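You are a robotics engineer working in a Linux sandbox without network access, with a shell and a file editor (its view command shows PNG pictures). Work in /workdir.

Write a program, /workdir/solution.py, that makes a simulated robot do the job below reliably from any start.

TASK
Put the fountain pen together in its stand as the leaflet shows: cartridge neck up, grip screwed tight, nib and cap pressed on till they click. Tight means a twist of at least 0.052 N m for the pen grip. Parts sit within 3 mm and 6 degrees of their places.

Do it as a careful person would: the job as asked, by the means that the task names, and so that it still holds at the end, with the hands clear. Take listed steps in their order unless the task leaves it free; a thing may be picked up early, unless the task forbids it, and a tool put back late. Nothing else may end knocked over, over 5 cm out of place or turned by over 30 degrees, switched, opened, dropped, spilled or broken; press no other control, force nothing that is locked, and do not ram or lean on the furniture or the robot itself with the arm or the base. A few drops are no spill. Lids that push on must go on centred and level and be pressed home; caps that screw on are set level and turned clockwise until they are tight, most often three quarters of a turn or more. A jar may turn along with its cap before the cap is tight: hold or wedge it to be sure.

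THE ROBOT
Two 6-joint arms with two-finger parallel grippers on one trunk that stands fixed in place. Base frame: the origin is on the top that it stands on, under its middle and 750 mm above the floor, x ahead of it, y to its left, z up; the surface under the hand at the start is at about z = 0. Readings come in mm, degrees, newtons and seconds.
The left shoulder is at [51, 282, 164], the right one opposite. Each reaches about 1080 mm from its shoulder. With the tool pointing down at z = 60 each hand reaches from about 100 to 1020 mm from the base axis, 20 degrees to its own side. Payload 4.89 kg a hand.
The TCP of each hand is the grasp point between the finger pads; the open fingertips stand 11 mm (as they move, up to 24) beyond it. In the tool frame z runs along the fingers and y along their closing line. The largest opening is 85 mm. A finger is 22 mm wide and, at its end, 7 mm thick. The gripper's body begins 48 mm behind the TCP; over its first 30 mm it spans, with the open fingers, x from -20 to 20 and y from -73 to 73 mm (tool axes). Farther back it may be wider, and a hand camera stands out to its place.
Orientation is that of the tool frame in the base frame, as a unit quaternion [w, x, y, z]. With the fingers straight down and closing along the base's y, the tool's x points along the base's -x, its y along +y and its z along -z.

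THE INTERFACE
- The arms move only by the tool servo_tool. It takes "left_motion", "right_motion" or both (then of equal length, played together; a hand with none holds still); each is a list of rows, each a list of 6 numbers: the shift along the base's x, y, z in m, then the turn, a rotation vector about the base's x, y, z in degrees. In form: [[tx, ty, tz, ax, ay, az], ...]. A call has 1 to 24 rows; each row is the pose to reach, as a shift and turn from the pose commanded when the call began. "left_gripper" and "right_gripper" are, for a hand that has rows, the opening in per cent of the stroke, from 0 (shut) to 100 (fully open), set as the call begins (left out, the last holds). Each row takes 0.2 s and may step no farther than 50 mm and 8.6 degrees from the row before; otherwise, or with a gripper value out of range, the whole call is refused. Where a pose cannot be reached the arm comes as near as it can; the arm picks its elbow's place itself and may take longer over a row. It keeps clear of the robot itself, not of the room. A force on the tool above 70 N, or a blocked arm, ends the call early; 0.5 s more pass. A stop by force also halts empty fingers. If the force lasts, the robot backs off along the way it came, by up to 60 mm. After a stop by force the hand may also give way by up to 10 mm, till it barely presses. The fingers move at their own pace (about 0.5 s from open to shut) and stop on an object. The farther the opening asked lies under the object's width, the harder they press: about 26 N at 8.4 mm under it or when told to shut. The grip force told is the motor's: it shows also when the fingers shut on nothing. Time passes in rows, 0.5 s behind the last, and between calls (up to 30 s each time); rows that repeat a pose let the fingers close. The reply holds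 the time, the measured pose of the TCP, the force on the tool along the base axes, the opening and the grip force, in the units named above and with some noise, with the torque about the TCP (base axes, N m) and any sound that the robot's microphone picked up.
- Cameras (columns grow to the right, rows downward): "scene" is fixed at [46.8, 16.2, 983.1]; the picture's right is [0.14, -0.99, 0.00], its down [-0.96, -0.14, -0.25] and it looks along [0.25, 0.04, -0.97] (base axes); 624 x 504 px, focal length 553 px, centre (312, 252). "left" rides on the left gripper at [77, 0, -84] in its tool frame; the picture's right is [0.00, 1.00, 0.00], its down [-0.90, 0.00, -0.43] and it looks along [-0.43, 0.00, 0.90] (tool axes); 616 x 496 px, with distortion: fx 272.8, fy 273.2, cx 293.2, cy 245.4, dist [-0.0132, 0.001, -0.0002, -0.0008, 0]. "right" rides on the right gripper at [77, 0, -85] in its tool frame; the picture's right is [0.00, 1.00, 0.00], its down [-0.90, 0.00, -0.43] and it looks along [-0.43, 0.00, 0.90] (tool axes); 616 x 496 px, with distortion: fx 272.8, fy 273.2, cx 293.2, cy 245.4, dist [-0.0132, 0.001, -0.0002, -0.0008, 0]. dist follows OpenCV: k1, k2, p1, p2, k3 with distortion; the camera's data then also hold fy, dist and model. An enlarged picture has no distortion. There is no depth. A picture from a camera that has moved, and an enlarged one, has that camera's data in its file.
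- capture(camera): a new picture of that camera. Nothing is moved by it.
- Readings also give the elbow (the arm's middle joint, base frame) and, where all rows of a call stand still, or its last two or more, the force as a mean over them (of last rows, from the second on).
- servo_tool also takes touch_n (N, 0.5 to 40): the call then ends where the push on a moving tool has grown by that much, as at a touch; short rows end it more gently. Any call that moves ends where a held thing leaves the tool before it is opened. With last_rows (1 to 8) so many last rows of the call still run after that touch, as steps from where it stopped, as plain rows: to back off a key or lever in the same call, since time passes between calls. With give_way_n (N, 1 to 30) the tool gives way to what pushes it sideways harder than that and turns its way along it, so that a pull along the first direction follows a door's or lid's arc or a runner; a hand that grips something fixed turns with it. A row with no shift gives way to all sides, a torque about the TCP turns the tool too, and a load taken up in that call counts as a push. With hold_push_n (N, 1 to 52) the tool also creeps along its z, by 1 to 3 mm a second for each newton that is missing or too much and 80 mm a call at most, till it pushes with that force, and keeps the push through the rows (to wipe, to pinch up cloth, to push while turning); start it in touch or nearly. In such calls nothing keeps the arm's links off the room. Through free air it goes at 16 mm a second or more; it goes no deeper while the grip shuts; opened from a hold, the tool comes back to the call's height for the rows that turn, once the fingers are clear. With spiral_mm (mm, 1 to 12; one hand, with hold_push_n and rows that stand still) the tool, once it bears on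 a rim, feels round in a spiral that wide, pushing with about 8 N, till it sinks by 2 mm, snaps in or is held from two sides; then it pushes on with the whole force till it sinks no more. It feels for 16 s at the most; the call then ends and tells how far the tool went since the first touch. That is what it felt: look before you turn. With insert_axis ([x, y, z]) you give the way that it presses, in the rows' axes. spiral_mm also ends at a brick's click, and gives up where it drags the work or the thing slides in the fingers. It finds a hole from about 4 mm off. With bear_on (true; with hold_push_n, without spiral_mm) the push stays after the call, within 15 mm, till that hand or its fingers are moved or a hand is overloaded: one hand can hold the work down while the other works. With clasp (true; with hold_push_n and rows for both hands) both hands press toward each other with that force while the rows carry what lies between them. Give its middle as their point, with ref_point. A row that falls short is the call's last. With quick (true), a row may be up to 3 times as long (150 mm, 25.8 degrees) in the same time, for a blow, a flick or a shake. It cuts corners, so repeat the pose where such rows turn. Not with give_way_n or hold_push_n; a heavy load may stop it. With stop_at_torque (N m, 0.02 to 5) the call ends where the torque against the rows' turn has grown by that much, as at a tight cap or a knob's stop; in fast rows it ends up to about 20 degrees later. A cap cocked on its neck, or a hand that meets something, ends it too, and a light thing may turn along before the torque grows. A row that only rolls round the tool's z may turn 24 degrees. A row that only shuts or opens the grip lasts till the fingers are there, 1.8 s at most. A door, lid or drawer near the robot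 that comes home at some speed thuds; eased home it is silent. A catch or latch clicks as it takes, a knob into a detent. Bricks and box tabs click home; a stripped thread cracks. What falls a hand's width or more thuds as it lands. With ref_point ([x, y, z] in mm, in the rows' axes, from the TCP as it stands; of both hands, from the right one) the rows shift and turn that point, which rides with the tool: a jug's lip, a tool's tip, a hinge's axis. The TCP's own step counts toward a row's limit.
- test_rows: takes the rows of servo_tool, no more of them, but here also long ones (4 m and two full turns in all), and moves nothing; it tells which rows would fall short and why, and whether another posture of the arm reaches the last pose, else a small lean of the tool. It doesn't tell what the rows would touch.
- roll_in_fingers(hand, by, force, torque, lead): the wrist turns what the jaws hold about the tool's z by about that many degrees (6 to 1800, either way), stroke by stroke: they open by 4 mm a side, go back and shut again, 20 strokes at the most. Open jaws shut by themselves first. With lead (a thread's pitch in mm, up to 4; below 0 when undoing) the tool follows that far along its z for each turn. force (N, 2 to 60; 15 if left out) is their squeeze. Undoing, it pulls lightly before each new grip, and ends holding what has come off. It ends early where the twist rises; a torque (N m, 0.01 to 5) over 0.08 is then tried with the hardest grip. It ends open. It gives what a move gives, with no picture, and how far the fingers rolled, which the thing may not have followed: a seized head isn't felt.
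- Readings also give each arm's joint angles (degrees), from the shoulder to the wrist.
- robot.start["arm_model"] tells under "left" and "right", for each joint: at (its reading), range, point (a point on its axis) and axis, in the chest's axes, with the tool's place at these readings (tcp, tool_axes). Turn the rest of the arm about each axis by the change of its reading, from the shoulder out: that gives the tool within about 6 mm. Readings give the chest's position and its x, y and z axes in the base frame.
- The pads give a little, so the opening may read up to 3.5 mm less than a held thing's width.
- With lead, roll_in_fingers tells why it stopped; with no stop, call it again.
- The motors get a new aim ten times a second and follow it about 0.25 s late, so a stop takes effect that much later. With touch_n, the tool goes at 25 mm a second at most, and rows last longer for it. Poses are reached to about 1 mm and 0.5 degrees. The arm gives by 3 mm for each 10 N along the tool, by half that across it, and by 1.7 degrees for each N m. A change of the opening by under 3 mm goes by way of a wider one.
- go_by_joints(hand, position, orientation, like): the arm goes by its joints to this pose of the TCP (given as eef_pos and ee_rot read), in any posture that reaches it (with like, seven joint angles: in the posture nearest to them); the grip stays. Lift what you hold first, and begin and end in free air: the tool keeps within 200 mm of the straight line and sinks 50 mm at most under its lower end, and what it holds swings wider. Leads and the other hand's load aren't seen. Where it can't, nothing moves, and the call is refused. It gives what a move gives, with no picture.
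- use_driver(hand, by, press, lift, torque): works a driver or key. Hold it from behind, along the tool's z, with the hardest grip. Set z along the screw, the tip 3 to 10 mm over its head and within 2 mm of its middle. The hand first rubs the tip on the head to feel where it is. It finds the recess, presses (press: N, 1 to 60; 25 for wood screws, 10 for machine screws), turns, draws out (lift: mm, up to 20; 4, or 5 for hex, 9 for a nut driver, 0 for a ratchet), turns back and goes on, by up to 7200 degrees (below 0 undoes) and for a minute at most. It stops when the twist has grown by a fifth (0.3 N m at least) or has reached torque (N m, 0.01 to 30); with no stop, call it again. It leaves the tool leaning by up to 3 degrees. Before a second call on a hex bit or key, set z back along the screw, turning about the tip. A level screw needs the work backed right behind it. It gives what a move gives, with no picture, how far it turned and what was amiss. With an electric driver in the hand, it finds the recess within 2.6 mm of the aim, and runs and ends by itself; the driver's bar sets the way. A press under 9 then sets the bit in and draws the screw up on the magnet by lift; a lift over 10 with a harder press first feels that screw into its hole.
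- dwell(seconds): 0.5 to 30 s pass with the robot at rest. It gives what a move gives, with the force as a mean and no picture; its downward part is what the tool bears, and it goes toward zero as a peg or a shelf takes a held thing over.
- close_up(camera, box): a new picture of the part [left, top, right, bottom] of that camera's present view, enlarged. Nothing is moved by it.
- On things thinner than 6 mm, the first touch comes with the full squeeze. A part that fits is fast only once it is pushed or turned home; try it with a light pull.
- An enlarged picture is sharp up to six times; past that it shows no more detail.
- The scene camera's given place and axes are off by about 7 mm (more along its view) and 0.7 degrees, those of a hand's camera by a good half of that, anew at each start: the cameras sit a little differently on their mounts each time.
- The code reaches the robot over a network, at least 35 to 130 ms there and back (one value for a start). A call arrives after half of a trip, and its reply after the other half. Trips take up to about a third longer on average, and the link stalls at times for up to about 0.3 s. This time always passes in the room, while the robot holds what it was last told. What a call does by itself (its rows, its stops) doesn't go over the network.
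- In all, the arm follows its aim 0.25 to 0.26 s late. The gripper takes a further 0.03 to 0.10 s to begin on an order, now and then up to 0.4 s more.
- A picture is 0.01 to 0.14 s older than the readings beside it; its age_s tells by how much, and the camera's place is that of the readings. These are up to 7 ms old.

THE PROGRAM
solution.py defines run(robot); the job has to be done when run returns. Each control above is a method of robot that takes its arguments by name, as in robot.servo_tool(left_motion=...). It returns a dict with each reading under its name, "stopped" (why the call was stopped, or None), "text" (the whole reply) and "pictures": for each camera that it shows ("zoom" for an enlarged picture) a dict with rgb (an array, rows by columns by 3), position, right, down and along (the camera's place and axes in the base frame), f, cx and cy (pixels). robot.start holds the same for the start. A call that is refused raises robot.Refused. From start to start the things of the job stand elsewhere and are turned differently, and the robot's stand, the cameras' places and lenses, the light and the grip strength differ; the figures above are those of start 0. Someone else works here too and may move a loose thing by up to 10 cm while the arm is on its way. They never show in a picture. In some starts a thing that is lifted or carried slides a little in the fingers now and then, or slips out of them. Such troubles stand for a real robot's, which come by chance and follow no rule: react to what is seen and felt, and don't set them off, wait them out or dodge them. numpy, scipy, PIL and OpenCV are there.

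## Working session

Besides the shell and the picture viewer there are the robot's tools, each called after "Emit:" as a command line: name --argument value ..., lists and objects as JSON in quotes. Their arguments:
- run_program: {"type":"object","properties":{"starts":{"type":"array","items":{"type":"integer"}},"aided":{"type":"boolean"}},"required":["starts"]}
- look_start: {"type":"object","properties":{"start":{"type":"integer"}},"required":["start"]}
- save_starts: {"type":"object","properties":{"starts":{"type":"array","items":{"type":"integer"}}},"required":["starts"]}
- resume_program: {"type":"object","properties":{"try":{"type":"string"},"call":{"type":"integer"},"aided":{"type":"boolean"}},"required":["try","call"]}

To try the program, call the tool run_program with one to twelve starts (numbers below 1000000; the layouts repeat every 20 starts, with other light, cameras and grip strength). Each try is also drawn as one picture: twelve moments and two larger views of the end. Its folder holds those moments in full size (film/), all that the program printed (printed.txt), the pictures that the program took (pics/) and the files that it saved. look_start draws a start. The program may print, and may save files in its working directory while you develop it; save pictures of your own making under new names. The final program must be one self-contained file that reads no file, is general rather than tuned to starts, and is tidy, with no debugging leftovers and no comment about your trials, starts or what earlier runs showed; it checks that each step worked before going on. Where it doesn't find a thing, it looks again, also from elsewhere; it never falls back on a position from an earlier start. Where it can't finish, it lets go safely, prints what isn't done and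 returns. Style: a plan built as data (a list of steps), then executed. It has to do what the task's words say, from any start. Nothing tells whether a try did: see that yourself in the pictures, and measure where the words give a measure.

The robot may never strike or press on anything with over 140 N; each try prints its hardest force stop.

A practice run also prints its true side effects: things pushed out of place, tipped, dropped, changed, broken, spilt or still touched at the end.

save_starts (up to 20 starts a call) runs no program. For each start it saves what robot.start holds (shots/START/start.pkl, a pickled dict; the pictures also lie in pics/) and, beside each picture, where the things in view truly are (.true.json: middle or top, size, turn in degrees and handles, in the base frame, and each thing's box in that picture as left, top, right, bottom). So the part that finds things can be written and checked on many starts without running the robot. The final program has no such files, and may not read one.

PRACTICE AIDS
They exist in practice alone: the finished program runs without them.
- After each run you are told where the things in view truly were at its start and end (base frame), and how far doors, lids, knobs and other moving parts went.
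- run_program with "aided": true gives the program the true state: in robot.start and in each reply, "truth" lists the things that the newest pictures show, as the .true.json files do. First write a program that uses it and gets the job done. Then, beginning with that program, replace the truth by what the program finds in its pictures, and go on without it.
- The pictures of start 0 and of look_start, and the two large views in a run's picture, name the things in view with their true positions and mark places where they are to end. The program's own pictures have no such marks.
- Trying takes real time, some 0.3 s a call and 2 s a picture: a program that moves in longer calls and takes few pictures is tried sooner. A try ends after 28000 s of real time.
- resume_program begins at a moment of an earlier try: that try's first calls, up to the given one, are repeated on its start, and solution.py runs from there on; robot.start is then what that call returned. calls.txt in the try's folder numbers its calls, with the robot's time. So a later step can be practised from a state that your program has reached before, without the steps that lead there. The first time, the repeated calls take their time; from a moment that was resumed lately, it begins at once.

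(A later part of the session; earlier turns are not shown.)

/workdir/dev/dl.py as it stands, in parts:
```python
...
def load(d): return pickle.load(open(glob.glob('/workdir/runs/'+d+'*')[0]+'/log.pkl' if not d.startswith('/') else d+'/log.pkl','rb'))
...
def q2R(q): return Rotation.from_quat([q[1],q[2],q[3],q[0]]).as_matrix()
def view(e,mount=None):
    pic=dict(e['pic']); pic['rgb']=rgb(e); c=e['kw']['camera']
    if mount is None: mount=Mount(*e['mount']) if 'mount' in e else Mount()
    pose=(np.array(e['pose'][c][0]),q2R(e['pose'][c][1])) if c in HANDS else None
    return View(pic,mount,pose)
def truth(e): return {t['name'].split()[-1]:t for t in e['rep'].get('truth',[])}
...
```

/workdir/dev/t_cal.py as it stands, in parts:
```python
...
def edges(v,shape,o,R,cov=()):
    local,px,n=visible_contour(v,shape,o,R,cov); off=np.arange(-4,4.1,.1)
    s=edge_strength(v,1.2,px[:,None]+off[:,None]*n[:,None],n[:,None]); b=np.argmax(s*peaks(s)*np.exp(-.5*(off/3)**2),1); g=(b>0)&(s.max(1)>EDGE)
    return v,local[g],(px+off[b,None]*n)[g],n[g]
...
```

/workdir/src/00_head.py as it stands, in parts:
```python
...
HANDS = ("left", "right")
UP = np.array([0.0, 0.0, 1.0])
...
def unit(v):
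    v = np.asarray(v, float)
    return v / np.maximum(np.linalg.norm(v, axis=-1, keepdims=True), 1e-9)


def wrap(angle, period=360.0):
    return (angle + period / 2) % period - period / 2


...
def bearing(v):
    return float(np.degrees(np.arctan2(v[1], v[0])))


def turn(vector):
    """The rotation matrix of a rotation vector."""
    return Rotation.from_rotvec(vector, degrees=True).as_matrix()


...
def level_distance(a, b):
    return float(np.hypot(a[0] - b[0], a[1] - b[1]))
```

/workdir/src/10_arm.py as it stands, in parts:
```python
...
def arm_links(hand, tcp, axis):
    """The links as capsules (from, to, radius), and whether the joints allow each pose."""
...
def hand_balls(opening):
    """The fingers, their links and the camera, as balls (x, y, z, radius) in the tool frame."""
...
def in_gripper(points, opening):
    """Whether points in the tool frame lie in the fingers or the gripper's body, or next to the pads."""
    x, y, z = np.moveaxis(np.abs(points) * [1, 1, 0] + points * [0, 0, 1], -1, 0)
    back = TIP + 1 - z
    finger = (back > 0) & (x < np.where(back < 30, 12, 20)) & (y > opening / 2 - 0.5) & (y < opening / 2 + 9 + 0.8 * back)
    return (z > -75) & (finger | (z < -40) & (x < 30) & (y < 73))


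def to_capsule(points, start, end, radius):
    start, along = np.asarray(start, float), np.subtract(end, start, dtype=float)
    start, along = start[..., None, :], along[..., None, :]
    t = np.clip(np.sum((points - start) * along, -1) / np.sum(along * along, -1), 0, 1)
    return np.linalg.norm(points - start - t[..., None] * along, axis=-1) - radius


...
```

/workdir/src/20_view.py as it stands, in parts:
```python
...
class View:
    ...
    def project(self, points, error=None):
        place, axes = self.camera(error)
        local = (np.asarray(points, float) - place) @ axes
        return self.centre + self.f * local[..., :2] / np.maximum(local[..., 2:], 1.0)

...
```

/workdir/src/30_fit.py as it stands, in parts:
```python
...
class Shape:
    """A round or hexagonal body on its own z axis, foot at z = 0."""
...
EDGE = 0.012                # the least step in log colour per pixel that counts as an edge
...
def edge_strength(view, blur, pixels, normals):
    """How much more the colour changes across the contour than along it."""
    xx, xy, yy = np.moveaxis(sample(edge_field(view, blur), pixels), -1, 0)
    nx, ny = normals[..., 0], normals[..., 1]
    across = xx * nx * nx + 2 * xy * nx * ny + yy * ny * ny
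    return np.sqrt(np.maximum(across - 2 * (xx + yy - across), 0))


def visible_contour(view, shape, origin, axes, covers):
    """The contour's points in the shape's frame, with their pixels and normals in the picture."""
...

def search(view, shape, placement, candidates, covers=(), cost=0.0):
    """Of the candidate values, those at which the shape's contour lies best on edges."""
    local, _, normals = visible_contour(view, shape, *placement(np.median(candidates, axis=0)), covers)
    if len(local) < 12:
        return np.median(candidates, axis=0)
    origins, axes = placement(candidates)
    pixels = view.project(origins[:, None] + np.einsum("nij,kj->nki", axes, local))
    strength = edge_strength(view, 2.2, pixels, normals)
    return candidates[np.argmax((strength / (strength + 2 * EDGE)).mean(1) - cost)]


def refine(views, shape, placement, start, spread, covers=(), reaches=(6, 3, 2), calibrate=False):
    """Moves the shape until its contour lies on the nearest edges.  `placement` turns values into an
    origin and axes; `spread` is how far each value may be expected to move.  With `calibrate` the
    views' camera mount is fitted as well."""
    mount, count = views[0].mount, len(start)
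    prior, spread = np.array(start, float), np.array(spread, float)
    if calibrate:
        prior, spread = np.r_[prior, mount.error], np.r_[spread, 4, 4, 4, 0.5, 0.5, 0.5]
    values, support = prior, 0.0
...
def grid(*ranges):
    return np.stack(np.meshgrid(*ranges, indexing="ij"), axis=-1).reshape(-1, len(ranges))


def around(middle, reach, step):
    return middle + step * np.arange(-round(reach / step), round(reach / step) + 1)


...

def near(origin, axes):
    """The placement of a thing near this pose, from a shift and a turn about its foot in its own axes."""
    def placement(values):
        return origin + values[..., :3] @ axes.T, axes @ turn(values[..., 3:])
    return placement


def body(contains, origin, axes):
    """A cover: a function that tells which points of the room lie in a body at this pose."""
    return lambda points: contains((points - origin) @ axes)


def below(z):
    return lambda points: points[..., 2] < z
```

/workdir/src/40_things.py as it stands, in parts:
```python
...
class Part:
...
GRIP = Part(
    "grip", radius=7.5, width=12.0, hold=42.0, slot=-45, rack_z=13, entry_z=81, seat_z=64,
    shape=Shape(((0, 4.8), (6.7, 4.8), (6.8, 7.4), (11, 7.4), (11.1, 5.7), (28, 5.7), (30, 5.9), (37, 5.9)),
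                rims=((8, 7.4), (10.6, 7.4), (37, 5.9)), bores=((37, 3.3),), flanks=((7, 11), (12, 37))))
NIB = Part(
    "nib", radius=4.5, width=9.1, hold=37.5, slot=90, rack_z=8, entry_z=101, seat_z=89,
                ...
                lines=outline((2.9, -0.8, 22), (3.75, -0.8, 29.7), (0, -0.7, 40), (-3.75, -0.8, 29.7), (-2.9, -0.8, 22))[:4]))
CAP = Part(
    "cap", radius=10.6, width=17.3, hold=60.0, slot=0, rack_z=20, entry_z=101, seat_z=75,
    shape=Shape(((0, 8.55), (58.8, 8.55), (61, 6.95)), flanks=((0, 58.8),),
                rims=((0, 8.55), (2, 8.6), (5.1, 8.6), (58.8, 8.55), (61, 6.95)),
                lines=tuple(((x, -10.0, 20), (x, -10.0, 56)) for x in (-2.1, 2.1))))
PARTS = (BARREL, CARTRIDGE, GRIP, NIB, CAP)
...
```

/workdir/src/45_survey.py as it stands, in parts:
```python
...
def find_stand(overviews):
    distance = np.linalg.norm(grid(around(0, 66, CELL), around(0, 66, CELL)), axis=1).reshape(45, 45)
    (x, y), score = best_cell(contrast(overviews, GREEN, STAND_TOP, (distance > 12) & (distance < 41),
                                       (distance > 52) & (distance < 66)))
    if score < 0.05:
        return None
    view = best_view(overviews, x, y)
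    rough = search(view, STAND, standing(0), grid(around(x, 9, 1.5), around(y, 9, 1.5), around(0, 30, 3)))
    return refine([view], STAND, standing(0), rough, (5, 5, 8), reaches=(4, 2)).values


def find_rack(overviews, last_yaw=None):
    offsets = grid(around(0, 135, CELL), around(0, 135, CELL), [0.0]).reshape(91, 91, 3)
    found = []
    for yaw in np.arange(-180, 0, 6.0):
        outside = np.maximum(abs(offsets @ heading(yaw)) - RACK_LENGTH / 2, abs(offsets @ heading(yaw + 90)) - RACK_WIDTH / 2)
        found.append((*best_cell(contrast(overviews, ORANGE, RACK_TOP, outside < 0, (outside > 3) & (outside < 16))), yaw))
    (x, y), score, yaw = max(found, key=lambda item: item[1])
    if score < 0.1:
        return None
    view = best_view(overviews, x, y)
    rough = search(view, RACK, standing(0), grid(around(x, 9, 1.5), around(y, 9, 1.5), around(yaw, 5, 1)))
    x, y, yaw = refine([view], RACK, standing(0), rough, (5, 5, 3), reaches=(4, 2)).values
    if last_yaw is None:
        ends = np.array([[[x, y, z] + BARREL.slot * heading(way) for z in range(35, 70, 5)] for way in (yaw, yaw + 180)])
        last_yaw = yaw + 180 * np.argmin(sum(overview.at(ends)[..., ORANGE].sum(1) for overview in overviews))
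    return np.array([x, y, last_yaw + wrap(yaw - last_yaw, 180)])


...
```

View /workdir/pics/a.png

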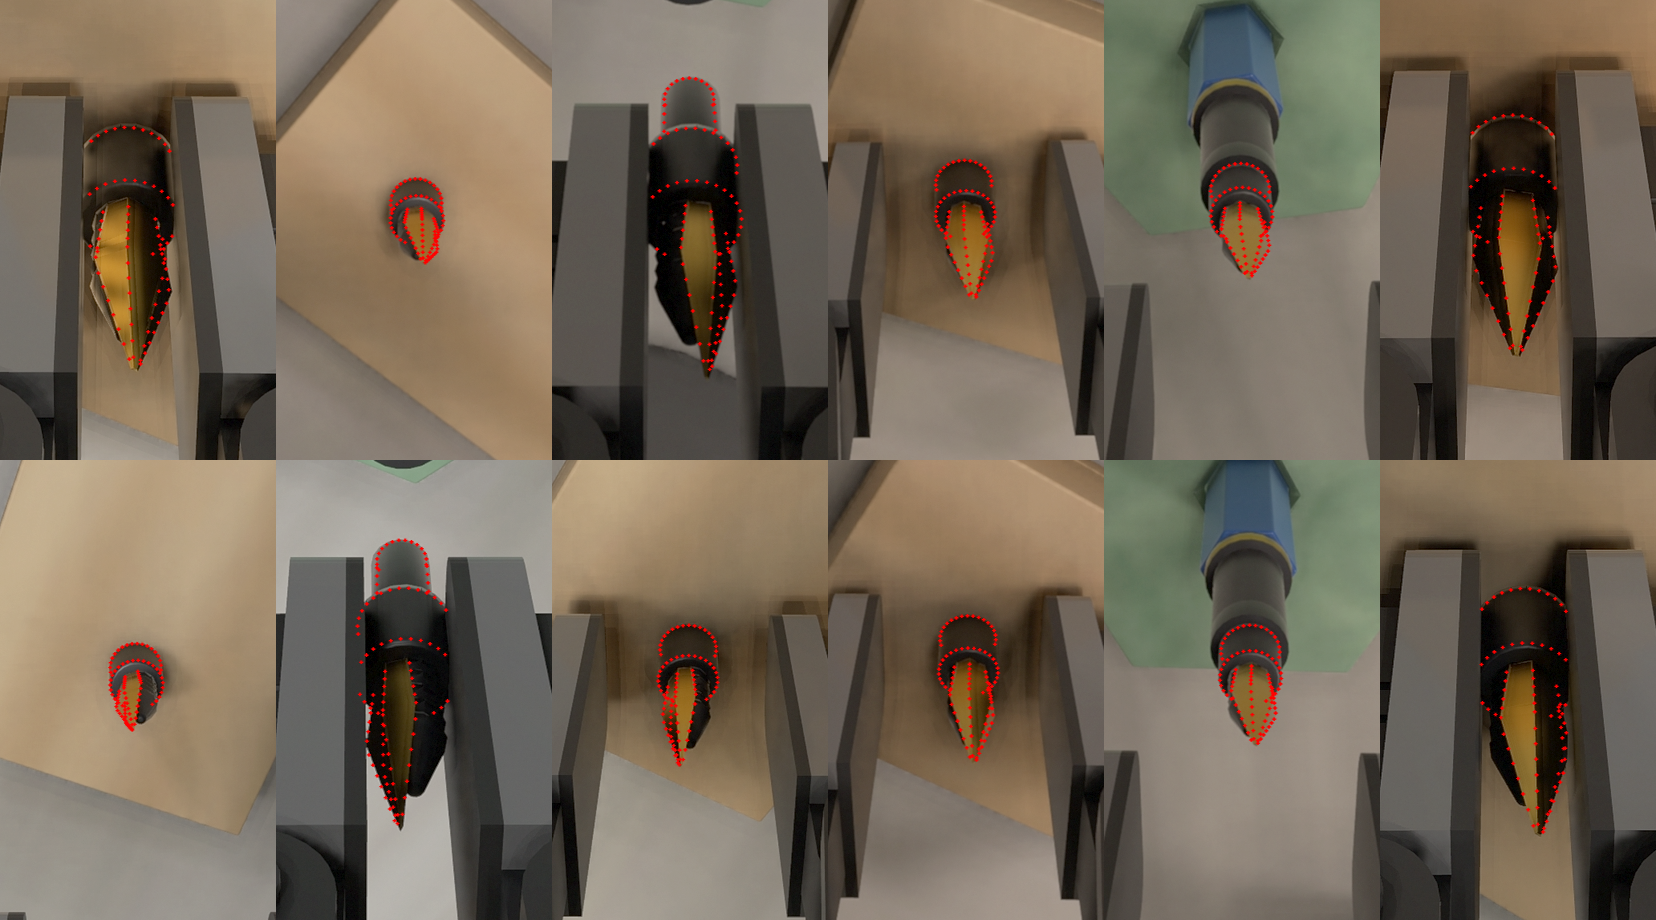

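```bash
cd /workdir; python3 - <<'E'
s=open('src/40_things.py').read()
a=s.index('NIB = Part('); b=s.index('CAP = Part(')
s=s[:a]+'''BLADE_RIBS = (((2.95, -1.0, 21.5), (3.6, -0.75, 29.3), (0.15, -0.95, 40)),
              ((1.3, -2.55, 21.5), (1.8, -3.1, 29.3), (0.15, -1.05, 40)))
NIB = Part(
    "nib", radius=4.5, width=9.1, hold=37.5, slot=90, rack_z=8, entry_z=101, seat_z=89,
    shape=Shape(((0, 2.55), (11.9, 2.55), (12, 4.45), (20.4, 4.45), (20.5, 2.3), (30, 2.3), (35, 0.5), (40, 0.1)),
                rims=((0, 2.55), (12.1, 4.45), (20.4, 4.45)), flanks=((0, 11.9), (12, 20.4)),
                lines=tuple(np.multiply(rib[k:k + 2], (side, 1, 1))
                            for rib in BLADE_RIBS for k in (0, 1) for side in (1, -1))))
'''+s[b:]
open('src/40_things.py','w').write(s)
s=open('src/30_fit.py').read()
a=s.index('def search('); b=s.index('def refine(')
s=s[:a]+'''def search(view, shape, placement, ranges, covers=()):
    """Tries all values in these ranges, the last of which is the turn about the shape's axis.
    Gives those at which the contour lies best on edges."""
    best, top = np.array([np.median(values) for values in ranges]), 0.0
    for spin in ranges[-1]:
        candidates = grid(*ranges[:-1], [spin])
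        local, _, normals = visible_contour(view, shape, *placement(np.median(candidates, axis=0)), covers)
        if len(local) < 12:
            continue
        origins, axes = placement(candidates)
        strength = edge_strength(view, 2.2, view.project(origins[:, None] + local @ axes.transpose(0, 2, 1)), normals)
        scores = (strength / (strength + 2 * EDGE)).mean(1)
        if scores.max() > top:
            best, top = candidates[np.argmax(scores)], scores.max()
    return best


'''+s[b:]
a=s.index('\ndef near('); b=s.index('def body(')
s=s[:a]+'''def near(origin, axes, pivot, across):
    """The placement of a thing near this pose, from a shift and a lean about the point `pivot` up
    its axis, and a turn about that axis.  Their y runs along `across`, their z along the axis."""
    x = unit(np.cross(across, axes[:, 2]))
    frame = np.column_stack([x, np.cross(axes[:, 2], x), axes[:, 2]])

    def placement(values):
        turned = turn(values[..., 3:5] @ frame[:, :2].T) @ axes @ turn(values[..., 5:] * UP)
        return origin + values[..., :3] @ frame.T + pivot * (axes[:, 2] - turned[..., 2]), turned
    return placement


'''+s[b:]
open('src/30_fit.py','w').write(s)
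s=open('src/45_survey.py').read()
s=s.replace("grid(around(x, 9, 1.5), around(y, 9, 1.5), around(0, 30, 3))","(around(x, 9, 1.5), around(y, 9, 1.5), around(0, 30, 3))")
s=s.replace("grid(around(x, 9, 1.5), around(y, 9, 1.5), around(yaw, 5, 1))","(around(x, 9, 1.5), around(y, 9, 1.5), around(yaw, 5, 1))")
open('src/45_survey.py','w').write(s)
E
cat > dev/holdtest.py <<'E'
exec(open('/workdir/dev/dl.py').read())
import time
P={p.name:p for p in PARTS}
def vw(e):
    v=view(e); op=e['pose'][e['kw']['camera']][2]; v.covers=[body(lambda p:in_gripper(p,op),*v.pose)]; return v
res={}
for d in sorted(glob.glob('/workdir/runs/01[34]*')):
    first={}
    for e in load(d):
        if 'see_hold' in e['stack'] and e.get('fits') and e['fits'][0]['name'] in truth(e):
            f=e['fits'][-1]; part=P[f['name']]; T=truth(e)[part.name]; v=vw(e); tcp,R=v.pose; S=part.shape
            pinch=part.hold-14; spins=around(0,32,4) if S.lines else [0]
            if 'fetch' in e['stack']:
                cov=[below(19.7)] if part is not GRIP else []
                o,a=f['origin'],f['axes']
                pl=near(o,a,pinch,R[:,1])
                r=search(v,S,pl,(around(0,1,.25),around(0,1,.25),[0],[0],[0],spins),cov)
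                g=refine([v],S,pl,r,(1,1,.02,1,1,4),cov,reaches=(6,3,2))
                first[part]=((g.origin-tcp)@R,R.T@g.axes,(np.array(T['centre'])-tcp)@R,wrap(bearing(g.axes[:,0])-T['yaw'],60 if S.hexagon else 360),g.support)
            elif part in first:
                F=first[part]; o,a=tcp+R@F[0],R@F[1]; pl=near(o,a,pinch,R[:,1]); t0=time.time()
                r=search(v,S,pl,([0],around(0,.75,.25),np.arange(-8,1.1,.4),[0],around(0,4,.5),[0]))
                r=search(v,S,pl,[around(x,.2,.2) for x in r[:2]]+[[x] for x in r[2:5]]+[spins])
                g=refine([v],S,pl,r,(.15,1,1,.5,1,4),reaches=(6,3,2))
                h=refine([v],S,pl,g.values,(3,1,3,.5,3,4),reaches=(3,2,2))
                tr=((np.array(T['centre'])-tcp)@R-F[2])
                res.setdefault(part.name,[]).append(np.r_[g.values,h.values[[0,2]]])
                if part in(NIB,CAP) or abs(g.values[2])>.6: print(d[-7:],part.name[:4],'tight',np.round(g.values,1),round(F[4],2),round(g.support,2),'free x z',np.round(h.values[[0,2]],1),'true dz',round(-tr[2],1),'yaw err',*([round(F[3]),round(wrap(bearing(g.axes[:,0])-T['yaw']))] if S.lines else []),'%.1fs'%(time.time()-t0))
for k,v in res.items(): print(k,np.round(np.median(v,0),2),np.round(np.std(v,0),2))
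E
python3 dev/holdtest.py
```

```text
start24 nib tight [  0.    0.1   0.4   0.   -0.6 -22.8] 0.86 0.65 free x z [ 0.8 -0.7] true dz 0.4 yaw err 1 -22 0.5s
start24 cap tight [-0.   0.   0.2  0.1 -0.2  0.1] 0.61 0.76 free x z [-0.4  0.8] true dz -0.2 yaw err 1 0 0.5s
start29 barr tight [ 0.2 -0.4  0.7 -0.6 -0.7 -3.4] 0.76 0.8 free x z [0.1 0.9] true dz 1.1 yaw err 0.3s
start29 nib tight [  0.2   0.3  -1.1  -0.   -0.7 -19.6] 0.74 0.64 free x z [-0.5 -0.1] true dz 0.7 yaw err -1 2 0.4s
start29 cap tight [-0.1 -0.1  0.6  0.   0.7 -0.1] 0.6 0.88 free x z [-0.7  1.3] true dz -0.4 yaw err 1 0 0.5s
_start0 cart tight [ 0.2 -0.2 -0.6  0.1 -0.7 -0.1] 0.81 0.78 free x z [ 0.8 -1.4] true dz -0.3 yaw err 0.4s
_start0 grip tight [ 0.   0.   0.7 -0.1  0.3  0.7] 0.86 0.79 free x z [0.3 0.2] true dz -0.0 yaw err 0.4s
_start0 nib tight [-0.  -0.1 -0.2  0.  -0.3  2. ] 0.86 0.65 free x z [ 0.1 -0.5] true dz 0.8 yaw err -1 1 0.5s
_start0 cap tight [  0.1  -0.3   0.6   0.1  -0.3 -12.6] 0.85 0.89 free x z [0.4 0.1] true dz -0.5 yaw err 0 1 0.7s
start10 cart tight [-0.2  0.2  0.8  0.2 -0.8 -0.3] 0.86 0.89 free x z [ 0.4 -0. ] true dz 0.6 yaw err 0.4s
start10 nib tight [ 0.2 -0.2  0.7  0.1 -2.2  0.2] 0.77 0.72 free x z [-0.2  1.2] true dz 0.5 yaw err 2 2 0.5s
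start10 cap tight [ 0.1 -0.5  0.6 -0.1 -0.4  0. ] 0.9 0.86 free x z [ 0.8 -0.4] true dz -0.0 yaw err 0 0 0.7s
start11 nib tight [ 0.2  0.2  0.   0.1 -0.4  6.5] 0.76 0.67 free x z [0.  0.2] true dz -0.1 yaw err -1 6 0.6s
start11 cap tight [ 0.   0.   0.3 -0.  -0.1 -0. ] 0.92 0.97 free x z [ 0.3 -0.1] true dz -0.1 yaw err 0 0 0.7s
start12 cart tight [ 0.2  0.1  1.3 -0.4 -0.3 -0. ] 0.8 0.74 free x z [0.3 1.3] true dz 1.7 yaw err 0.5s
start12 nib tight [ 0.  -0.4 -3.  -0.1 -1.9 -4.1] 0.75 0.73 free x z [-0.  -2.9] true dz -2.5 yaw err 9 4 0.5s
start12 cap tight [ -0.   -0.1   0.1  -0.1  -0.  -19. ] 0.9 0.97 free x z [-0.2  0.3] true dz -0.0 yaw err -1 0 0.6s
_start6 nib tight [-0.2  0.3 -0.2 -0.1 -0.1 -1.9] 0.82 0.74 free x z [-0.6  0.3] true dz 0.7 yaw err -1 -3 0.4s
_start6 cap tight [ 0.2 -0.2  0.4  0.3  0.1 13.2] 0.92 0.96 free x z [-0.1  0.7] true dz 0.4 yaw err 0 0 0.5s
_start7 grip tight [-0.   0.   0.8  0.   0.2  0. ] 0.85 0.97 free x z [-0.1  0.9] true dz -0.2 yaw err 0.4s
_start7 nib tight [-0.  -0.3 -0.   0.1 -0.7  0.2] 0.81 0.74 free x z [-0.3  0.3] true dz 0.1 yaw err -1 -1 0.5s
_start7 cap tight [-0.2 -0.3  0.9 -0.1 -0.1  0. ] 0.89 0.9 free x z [0.1 0.5] true dz -0.3 yaw err 0 0 0.6s
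barrel [ 0.04 -0.15  0.15 -0.19 -0.83  0.42  0.62 -0.63] [0.09 0.14 0.37 0.15 0.29 2.1  0.45 0.73]
cartridge [ 0.   -0.05  0.02  0.09 -0.7   0.    0.31 -0.03] [0.11 0.13 0.54 0.17 0.26 0.09 0.42 0.76]
grip [-0.02 -0.07  0.34 -0.    0.23 -0.   -0.22  0.62] [0.04 0.22 0.28 0.2  0.24 0.24 0.5  0.48]
nib [ 0.01 -0.   -0.11  0.02 -0.61 -0.87 -0.12  0.05] [0.13 0.27 1.09 0.09 0.71 9.85 0.43 1.15]
cap [ 0.01 -0.15  0.46 -0.01 -0.08  0.01  0.01  0.4 ] [0.09 0.17 0.25 0.11 0.31 9.03 0.45 0.51]
```

```bash
cd /workdir; cat > dev/own.py <<'E'
exec(open('/workdir/dev/dl.py').read())
rows=[]
for d in sorted(glob.glob('/workdir/runs/0*')):
    if not os.path.exists(d+'/log.pkl'): continue
    for e in load(d):
        r=e['rep']
        for h in HANDS:
            if e['call']=='servo_tool' and h+'_motion' in e['kw']:
                tcp=np.array([r[h+'_eef_pos']]); R=q2R(r[h+'_ee_rot'])[None]; al,links=arm_links(h,tcp,R[...,2]); b=hand_balls(r[h+'_gripper_width']); P=tcp[:,None]+np.einsum('nij,kj->nki',R,b[:,:3])
                g=[(to_capsule(P,*l)[0]-b[:,3]) for l in links[:3]]
                w=[min(to_capsule(np.linspace(l[0][0],l[1][0],6)[None],*m).min()-l[2] for m in links[:3]) for l in links[5:]]
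                rows.append((min(x.min() for x in g),int(np.argmin([x.min() for x in g])),int(np.min(g,0).argmin()),np.round(w),'SHORT' if 'out of reach' in r['text'] else '',d[-11:],e['n'],np.round(r[h+'_joint angles']),round(r[h+'_gripper_width'])))
rows.sort(key=lambda r:r[0]); seen=set()
for r in rows[:400]:
    k=(r[5],round(r[0]/4))
    if k not in seen and len(seen)<14: seen.add(k); print(round(r[0]),*r[1:])
print([ (round(r[0]),r[3]) for r in rows if r[4]][::8])
print(np.min([r[3] for r in rows if not r[4]],0))
E
python3 dev/own.py
```

```text
10 1 0 [81. 66. 73.]  014_start12 134 [ 23. -45.   0. 152. 108.  89.  -1.] 12
10 1 0 [80. 66. 73.]  014_start12 130 [ 24. -45.   0. 152. 109.  90.  -0.] 23
10 1 0 [40. 26. 52.] SHORT /014_start5 101 [ 20. -44.   0. 159. 115.  90.  40.] 28
11 1 0 [63. 47. 76.]  014_start11 94 [ -4. -39.   0. 155. 117.  90.  -3.] 11
14 1 0 [48. 34. 56.]  /014_start5 82 [ 20. -43.   0. 157. 114.  90.  40.] 28
16 1 0 [56. 39. 81.]  014_start11 81 [ -3. -35.   0. 156. 121.  90.  -2.] 28
17 1 0 [81. 66. 72.]  014_start12 144 [ 22. -45.   0. 152. 108.  89. -28.] 12
21 1 0 [86. 73. 61.]  /014_start5 81 [ 20. -49.   0. 151. 102.  90.  40.] 28
23 1 0 [85. 70. 77.]  014_start12 117 [ 24. -44.   0. 152. 108.  90.  27.] 12
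24 1 0 [90. 76. 64.]  /014_start5 95 [ 20. -49.   0. 151. 102.  90.  40.] 28
25 1 0 [96. 81. 86.]  014_start11 78 [ -3. -42.   0. 150. 107.  90.  -3.] 28
26 1 0 [97. 83. 79.]  014_start12 198 [ 23. -46.   0. 149. 105.  90.  24.] 9
27 1 0 [63. 48. 72.]  014_start11 58 [ 23. -40.   0. 155. 115.  90. -42.] 24
27 1 0 [66. 49. 92.]  /014_start7 90 [ 12. -33.   0. 155. 122.  90.   1.] 12
[(10, array([40., 26., 52.])), (11, array([40., 26., 52.])), (12, array([41., 28., 54.])), (13, array([39., 23., 77.])), (14, array([41., 27., 56.]))]
[39. 23. 39.]
```

```bash
cd /workdir; cat > dev/misc.py <<'E'
exec(open('/workdir/dev/dl.py').read())
from collections import Counter
C=Counter()
for d in sorted(glob.glob('/workdir/runs/01[1-4]*')):
    L=load(d); tq={h:[] for h in HANDS}; yy=[]
    for e in L:
        r=e['rep']
        for l in r['text'].split('\n'):
            if l.startswith('heard'): C[(e['note'][:22],l)]+=1
        if r.get('stopped'): C[r['stopped'].split(':',1)[-1][:70]]+=1
        for h in HANDS:
            if h+'_wrist_torque' in r and 'travel' in e['stack']: tq[h].append(r[h+'_wrist_torque'][2])
        T=truth(e)
        if 'barrel' in T and 'stand' in T and level_distance(T['barrel']['centre'],T['stand']['centre'])<3 and T['barrel']['foot_top_z'][0]<7: yy.append(round(wrap(T['barrel']['yaw']-T['stand']['yaw'],60)))
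    print(d[-11:],[(round(np.mean(v),3),round(np.std(v),3)) for v in tq.values()],yy)
for k,v in C.items(): print(v,k)
E
python3 dev/misc.py; grep -h twist runs/014_*/dbg.txt | cut -d' ' -f3-6 | tr '\n' ';'
```

```text
011_start21 [(np.float64(0.0), np.float64(0.023)), (np.float64(-0.006), np.float64(0.019))] [3, 3, 3, 3, 3, 3, 3, 3, 3, 3, 3, 3, 3, 3, 3, 3, 3, 3, 3, 3, 3, 3, 3, 3, 3, 3, 3, 3, 3, 3, 3, 3, 2, 0, 0, 0, 0, 0, 0, 0, 0, 0, 0, 0, 0, 0, 0, 0, 0, 0, 0, 0, 0, 0, 0, 0, 0, 0, 0, 0, 0, 0, 0, 0, 0, 0, -2, -2, -2, -2, -2, -2, -2, -2, -4, -4, -4, -4, -4, -4, -4, -4, -4, -2, -4, -4, -4, -4, -4, -4, -4, -4, -4, -4, -4, -4, -4, -4, -3, -2, -2, -4, -4, -4, -4, -4, -5, -5, -5, -5, -5, -6, -6, -6, -6, -6, -6, -6, -6, -6, -6, 2, 2, 2, 2, 2, 2, 2, 2, 2, 2, 2, 2, 2, 2, 2, 2, 2, 2, 2, 2, 2, 2, 2, 2, 2, 2, 2, 2, 2, 2, 2, 2, 2, 2, 2, 2, 2, 1, 1, 1, 1, 1, 1, 1, 1, 1, 1, 1, 1, 1, 1, 1, 1, 1, 1, 1, 1, 1, 1, 1, 1, 1, 1, 1, 1, 1, 1, 1, 1, 1, 1, 1, 1, 1, 1, 1, 1, 1, 0, 0, 0, 0, 0, 0, 0, 0, 0, 0, 0, 0, 0, 0, 0, 0, 0, 0, 0, 0, 0, 0, 0, 0, 0, 0, 0, 0, 0, 0, 0, 0]
011_start22 [(np.float64(-0.001), np.float64(0.019)), (np.float64(-0.007), np.float64(0.019))] [-1, -1, -1, -1, -1, -1, -1, -1, -1, -1, -1, -1, -1, -1, -1, -1, -1, -1, -1, -1, -1, -1, -1, -1, -1, -1, -1, -1, -1, -1, -1, -1, 0, 0, 0, 0, 0, 0, 0, 0, 0, 0, 0, 0, 0, 0, 0, 0, 0, 0, 0, 0, 0, 0, 0, 0, 0, 0, 0, 0, 0, 0, 0, -3, -2, -2, -2, -2, -2, -2, -2, -3, -3, -2, -2, -2, -2, -2, -2, -3, -3, -3, -3, -3, -3, -3, -3, -3, -3, -1, -3, -3, -2, -4, -4, -4, -4, -4, -5, -5, -5, -5, -5, -6, -6, -6, -6, -6, -6, -6, -6, -6, -6, -6, -5, -5, -5, -5, -5, -5, -5, -5, -5, -6, -5, -5, -5, -5, -6, -6, -6, -6, -6, 2, 2, 2, 2, 2, 2, 2, 2, 2, 2, 2, 2, 2, 2, 2, 2, 2, 2, 2, 2, 2, 2, 1, 1, 1, 1, 1, 1, 1, 1, 1, 1, 1, 1, 1, 1, 1, 1, 1, 1, 1, 1, 1, 1, 1, 1, 1, 1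, 1, 1, 1, 1, 1, 1, 1, 1, 1, 1, 1, 1, 1, 1, 1, 1, 1, 1, 1, 1, 1, 0, 0, 0, 0, 0, 0, 0, 0, 0, 0, 1, 1, 1, 1, 1, 1, 1, 1, 1, 1, 1, 1, 1, 1, 1]
011_start23 [(np.float64(-0.004), np.float64(0.02)), (np.float64(-0.0), np.float64(0.024))] [-2, -2, -2, -2, -2, -2, -2, -2, -2, -2, -2, -2, -2, -2, -2, -2, -2, -2, -2, -2, -2, -2, -2, -2, -2, -2, -2, -2, -2, -2, -2, -2, -2, -2, -2, -2, -2, -2, 0, 0, 0, 0, 0, 0, 0, 0, 0, 0, 0, 0, 0, 0, 0, 0, 0, 0, 0, 0, 0, 0, 0, 0, 0, 0, 0, 0, 0, 0, 0, 0, 0, 0, 0, -4, -4, -4, -4, -4, -3, -5, -5, -4, -4, -4, -4, -4, -5, -5, -4, -4, -4, -4, -4, -5, -5, -5, -5, -5, -5, -5, -6, -6, -6, -6, -6, -6, -6, -6, -6, -6, -6, -6, -6, -6, -6, -5, -5, -5, -5, -5, 2, 2, 2, 2, 2, 2, 2, 2, 2, 2, 2, 2, 2, 2, 2, 2, 2, 2, 2, 2, 2, 2, 2, 2, 2, 2, 2, 2, 2, 2, 2, 2, 2, 2, 2, 2, 2, 2, 2, 2, 2, 2, 2, 2, 2, 2, 2, 2, 2, 2, 2, 2, 2, 2, 2, 2, 2, 2, 2, 2, 2, 2, 2, 2, 2, 2, 2, 2, 2, 0, 1, 1, 1, 1, 1, 1, 1, 1, 1, 1, 1, 1, 1, 1, 1, 1, 1, 1, 1, 1, 0, 0, 0, 0, 0, 0, 0, 0, 0, 0, 0, 0, 0, 0, 0]
012_start21 [(np.float64(0.005), np.float64(0.005)), (np.float64(-0.015), np.float64(0.005))] []
013_start24 [(np.float64(0.0), np.float64(0.019)), (np.float64(-0.0), np.float64(0.025))] [3, 3, 3, 3, 3, 3, 3, 3, 3, 3, 3, 3, 3, 3, 3, 3, 3, 3, 3, 3, 3, 3, 3, 3, 3, 3, 3, 3, 3, 3, 3, 3, 3, 3, 1, 0, 0, 0, 0, 0, 0, 0, 0, 0, 0, 0, 0, 0, 0, 0, 0, 0, 0, 0, 0, 0, 0, 0, 0, 0, 0, 0, 0, 0, 0, 0, 0, 0, 0, 0, 1, -4, -4, -4, -4, -4, -4, -4, -4, -3, -3, -4, -4, -4, -4, -4, -4, -3, -3, -4, -4, -4, -4, -4, -4, -4, -3, -3, -5, -5, -5, -5, -5, -5, -5, -5, -5, -5, -6, -6, -6, -6, -6, -6, -6, -6, -6, -6, 2, 2, 2, 2, 2, 2, 2, 2, 2, 2, 2, 2, 2, 2, 2, 2, 2, 2, 2, 2, 2, 2, 2, 2, 2, 2, 2, 2, 2, 2, 2, 2, 2, 2, 2, 2, 1, 1, 1, 1, 1, 1, 1, 1, 1, 1, 1, 1, 1, 1, 1, 1, 1, 1, 1, 1, 1, 1, 1, 1, 1, 1, 1, 1, 1, 1, 1, 1, 1, 1, 1, 1, 1,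 1, 1, 1, 1, 1, 1, 1, 1, 1, 1, 0, 0, 0, 0, 0, 0, 0, 0, 0, 0, 0, 0, 0, 0, 0, 0, 0, 0, 0, 0, 0, 0, 0, 0]
013_start29 [(np.float64(-0.001), np.float64(0.023)), (np.float64(-0.001), np.float64(0.021))] [0, 0, 0, 0, 0, 0, 0, 0, 0, 0, 0, 0, 0, 0, 0, 0, 0, 0, 0, 0, 0, 0, 0, 0, 0, 0, 0, 0, 0, 0, 0, 0, 0, 0, 0, 0, 0, 0, 0, 0, 0, 0, 0, 0, 0, 0, 0, 0, 0, 0, 0, 0, 0, 0, 0, 0, 0, 0, 0, 0, 0, 0, 0, 0, 0, 0, 0, 0, 0, 0, 0, -3, -2, -2, -2, -2, -2, -2, -2, -2, -2, -2, -2, 0, -3, -2, -2, -2, -2, -2, -3, -4, -4, -4, -4, -4, -4, -3, -4, -3, -5, -5, -5, -5, -5, -6, -6, -6, -6, -6, -5, -5, -5, -5, -5, -5, -5, -5, -5, -5, -6, -6, -6, -5, -5, -6, -6, -6, -6, -6, 2, 2, 2, 2, 2, 2, 2, 2, 2, 2, 2, 2, 2, 2, 2, 2, 2, 2, 2, 2, 2, 2, 2, 2, 2, 2, 2, 2, 2, 2, 2, 2, 2, 2, 2, 2, 2, 2, 2, 2, 2, 2, 2, 2, 2, 2, 2, 2, 2, 2, 2, 2, 2, 2, 2, 2, 2, 2, 2, 2, 2, 2, 2, 2, 2, 2, 2, 2, 2, 2, 2, 2, 2, 2, 2, 2, 2, 2, 2, 2, 1, 1, 0, 0, 0, 0, 0, 0, 0, 0, 0, 0, 0, 0, 0, 0, 0, 0, 0, 0, 0, 0, 0, 0]
/014_start0 [(np.float64(0.003), np.float64(0.015)), (np.float64(-0.008), np.float64(0.021))] [-2, -1, -1, -1, -1, -1, -1, -1, -1, -1, -1, -1, -1, -1, -1, -1, -1, -1, -1, -1, -1, -1, -1, -1, -1, 0, 0, 0, 0, 0, 0, 0, 0, 0, 0, 0, 0, 0, 0, 0, 0, 0, 0, 0, 0, 0, 0, 0, 0, 0, 0, 0, 0, -4, -4, -4, -4, -4, -4, -4, -4, -4, -4, -4, -4, -4, -4, -4, -4, -4, -4, -4, -4, -4, -4, -4, -5, -5, -5, -5, -4, -6, -6, -6, -6, -6, -6, -6, -6, -6, -6, -6, -6, -6, -6, -6, 2, 2, 2, 2, 2, 2, 2, 2, 2, 2, 2, 2, 2, 2, 2, 2, 2, 2, 2, 2, 2, 2, 2, 2, 2, 1, 1, 1, 1, 1, 1, 1, 1, 1, 1, 1, 1, 1, 1, 1, 1, 1, 1, 1, 1, 1, 1, 1, 1, 1, 1, 1, 1, 1, 1, 1, 1, 1, 1, 1, 1, 1, 1, 1, 1, 1, 1, 1, 1, 1, 1, 1, 1, 1]
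014_start10 [(np.float64(0.001), np.float64(0.02)), (np.float64(-0.003), np.float64(0.018))] [1, 0, 0, 0, 0, 0, 0, 0, 0, 0, 0, 0, 0, 0, 0, 0, 0, 0, 0, 0, 0, 0, 0, 0, 0, 0, 0, 0, 0, 0, 0, 0, 0, 0, 0, 0, 0, 0, 0, 0, 0, 0, 0, 0, 0, 0, 0, 0, 0, -4, -4, -4, -4, -4, -3, -4, -4, -4, -4, -4, -4, -4, -4, -4, -4, -4, -4, -4, -3, -4, -4, -5, -5, -5, -5, -5, -6, -6, -6, -6, -6, -6, -6, -6, -6, -6, -6, -6, -6, -6, -6, -6, -6, -6, -6, -6, -6, -5, -5, -5, -5, 2, 2, 2, 2, 2, 2, 2, 2, 2, 2, 2, 2, 2, 2, 2, 2, 2, 2, 2, 2, 2, 2, 2, 2, 2, 2, 2, 2, 2, 2, 2, 2, 2, 2, 2, 2, 2, 2, 2, 2, 2, 2, 2, 2, 2, 2, 2, 2, 2, 2, 2, 2, 2, 2, 2, 2, 2, 2, 2, 2, 2, 2, 2, 2, 2, 2, 2, 2, 2, 2]
014_start11 [(np.float64(-0.007), np.float64(0.017)), (np.float64(-0.001), np.float64(0.018))] [-2, -2, -2, -2, -2, -2, -2, -2, -2, -2, -2, -2, -2, -2, -2, -2, -2, -2, -2, -2, -2, -2, -2, -2, -2, 0, 0, 0, 0, 0, 0, 0, 0, 0, 0, 0, 0, 0, 0, 0, 0, 0, 0, 0, 0, 0, 0, 0, 0, 0, 0, 0, 0, 0, 0, 0, 0, 0, 0, 0, -2, -2, -2, -2, -2, -2, -2, -4, -4, -4, -4, -4, -4, -3, -4, -4, -4, -4, -4, -4, -4, -4, -4, -3, -4, -4, -4, -4, -4, -5, -5, -5, -5, -5, -6, -6, -6, -6, -6, -6, -6, -6, -6, -6, 2, 1, 1, 1, 1, 1, 1, 1, 1, 1, 1, 1, 1, 1, 1, 1, 1, 1, 1, 1, 1, 1, 1, 1, 1, 1, 1, 1, 1, 1, 1, 1, 1, 1, 1, 1, 1, 1, 1, 1, 1, 1, 1, 1, 1, 1, 1, 1, 1, 1, 1, 1, 1, 1, 1, 1, 1, 1, 1, 1, 1, 1, 1, 1, 1, 1, 1, 1, 1, 1, 1, 1, 1, 1, 1, 1, 1, 1, 1, 1, 1, 1, 1, 1, 1, 1, 1, 1, 1]
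014_start12 [(np.float64(0.004), np.float64(0.02)), (np.float64(-0.001), np.float64(0.016))] [-1, -1, -1, -1, -1, -1, -1, -1, -1, -1, -1, -1, -1, -1, -1, -1, -1, -1, -1, -1, -1, -1, -1, -1, -1, -1, 0, 0, 0, 0, 0, 0, 0, 0, 0, 0, 0, 0, 0, 0, 0, 0, 0, 0, 0, 0, 0, 0, 0, 0, 0, 0, 0, 0, 0, 0, 0, 0, 0, 0, 0, 0, 0, 0, 0, 0, 0, 0, 0, -2, -3, -3, -3, -3, -3, -3, -3, -3, -2, -4, -4, -4, -4, -4, -4, -3, -4, -3, -3, -3, -3, -3, -3, -3, -3, -3, -4, -4, -4, -4, -4, -4, -6, -6, -6, -6, -5, -6, -6, -6, -6, -6, -6, -6, -6, -6, -6, -6, -6, -6, -6, -6, 2, 2, 2, 2, 2, 2, 2, 2, 2, 2, 2, 2, 2, 2, 2, 2, 2, 2, 2, 2, 2, 2, 2, 2, 2, 2, 2, 2, 2, 2, 1, 1, 1, 1, 1, 1, 1, 1, 1, 1, 1, 1, 1, 1, 1, 1, 1, 1, 1, 1, 1, 1, 1, 1, 1, 1, 1, 1, 1, 1, 1, 1, 0, 0, 0, 0, 0, 0, 0, 0, 0, 0, 0, 0]
/014_start5 [(np.float64(0.0), np.float64(0.018)), (np.float64(-0.006), np.float64(0.019))] [-2, -2, -2, -2, -2, -2, -2, -2, -2, -2, -2, -2, -2, -2, -2, -2, -2, -2, -2, -2, -2, -2, -2, -2, -1, 0, 0, 0, 0, 0, 0, 0, 0, 0, 0, 0, 0, 0, 0, 0, 0, 0, 0, 0, 0, 0, 0, 0, 0, 0, 0, 0, 0, 0, 0, 0, 0, 0, 0, 0, 0, 0, 0, 0, 0, 0, 0, 0, 0, 0, 0, 0, 0, 0, 0, 0, 0, 0, 0]
/014_start6 [(np.float64(0.003), np.float64(0.022)), (np.float64(0.003), np.float64(0.016))] [-3, -2, -2, -2, -2, -2, -2, -2, -2, -2, -2, -2, -2, -2, -2, -2, -2, -2, -2, -2, -2, -2, -2, -1, 0, 0, 0, 0, 0, 0, 0, 0, 0, 0, 0, 0, 0, 0, 0, 0, 0, 0, 0, 0, 0, 0, 0, 0, 0, 0, 0, -5, -4, -4, -4, -4, -4, -4, -4, -4, -4, -4, -4, -4, -4, -4, -4, -4, -3, -4, -4, -4, -4, -4, -4, -4, -4, -4, -3, -3, -5, -5, -5, -5, -4, -5, -5, -5, -5, -5, -6, -6, -6, -6, -6, -6, -6, -6, -6, -6, -6, -6, -6, -6, -6, 2, 2, 2, 2, 2, 2, 2, 2, 2, 2, 2, 2, 2, 2, 2, 2, 2, 2, 2, 2, 2, 2, 2, 2, 2, 2, 2, 2, 2, 1, 1, 1, 1, 1, 1, 1, 1, 1, 1, 1, 1, 1, 1, 1, 1, 1, 1, 1, 1, 1, 1, 1, 1, 1, 1, 1, 1, 1, 1, 1, 1, 1, 1, 0, 0, 0,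 0, 0, 0, 0, 0, 0, 0, 0, 0, 0, 0, 0]
/014_start7 [(np.float64(-0.002), np.float64(0.02)), (np.float64(0.0), np.float64(0.02))] [2, 2, 2, 2, 2, 2, 2, 2, 2, 2, 2, 2, 2, 2, 2, 2, 2, 2, 2, 2, 2, 2, 2, 2, 1, 0, 0, 0, 0, 0, 0, 0, 0, 0, 0, 0, 0, 0, 0, 0, 0, 0, 0, 0, 0, 0, 0, 0, 0, 0, 0, 0, 0, 0, -2, -2, -2, -2, -2, -2, -1, -4, -4, -4, -4, -4, -4, -4, -4, -4, -4, -3, -4, -4, -4, -4, -4, -4, -3, -4, -4, -4, -4, -4, -4, -4, -5, -5, -5, -5, -5, -5, -5, -5, -5, -5, 2, 2, 2, 2, 2, 2, 2, 2, 2, 2, 2, 2, 2, 2, 2, 2, 2, 2, 2, 2, 2, 2, 2, 2, 2, 2, 2, 2, 2, 2, 2, 2, 2, 2, 2, 2, 2, 2, 2, 2, 2, 2, 2, 2, 2, 2, 2, 2, 2, 2, 2, 2, 2, 2, 2, 2, 2, 2, 2, 2, 2, 2, 2, 2, 2, 2, 2, 2, 2, 2]
/014_start8 [(np.float64(0.002), np.float64(0.024)), (np.float64(-0.003), np.float64(0.019))] [-2, -2, -2, -2, -2, -2, -2, -2, -2, -2, -2, -2, -2, -2, -2, -2, -2, -2, -2, -2, -2, -2, -2, -2, -2, -2, -2, -2, -2, -2, -2, -2, -2, -2, -2, -2, -2, -2, -2]
14  the force on the tool changed by as much as was asked; the commanded 
3  it sank and bears again, or is held from two sides; the commanded pos
11  the torque grew by the amount asked; the commanded pose is now the me
10 ('press the nib on till ', 'heard: snap')
10 ('press the cap on till ', 'heard: snap')
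1 ('set the cap over the n', 'heard: snap')
1 ('set the nib into the g', 'heard: snap')
twist 0.012 -86.6 107.7;twist 0.065 -88.4 107.8;twist 0.078 -90.5 107.7;twist 0.108 -92.5 107.7;twist 0.013 -89.7 107.9;twist 0.073 -91.2 107.9;twist 0.085 -93.3 107.9;twist 0.075 -95.4 108.0;twist 0.075 -97.4 108.0;twist 0.088 -99.5 108.0;twist 0.008 -105.5 107.7;twist 0.052 -107.1 107.7;twist 0.082 -109.5 107.7;twist 0.105 -111.1 107.7;twist 0.003 -59.6 108.4;twist 0.069 -61.0 108.5;twist 0.058 -63.5 108.5;twist 0.08 -65.4 108.4;twist 0.091 -67.2 108.4;twist 0.032 -86.1 108.0;twist 0.065 -87.7 108.1;twist 0.06 -89.8 108.0;twist 0.077 -91.9 107.9;twist 0.092 -93.9 107.9;twist 0.0 -92.5 108.2;twist 0.055 -94.5 108.2;twist 0.09 -96.3 108.2;
```

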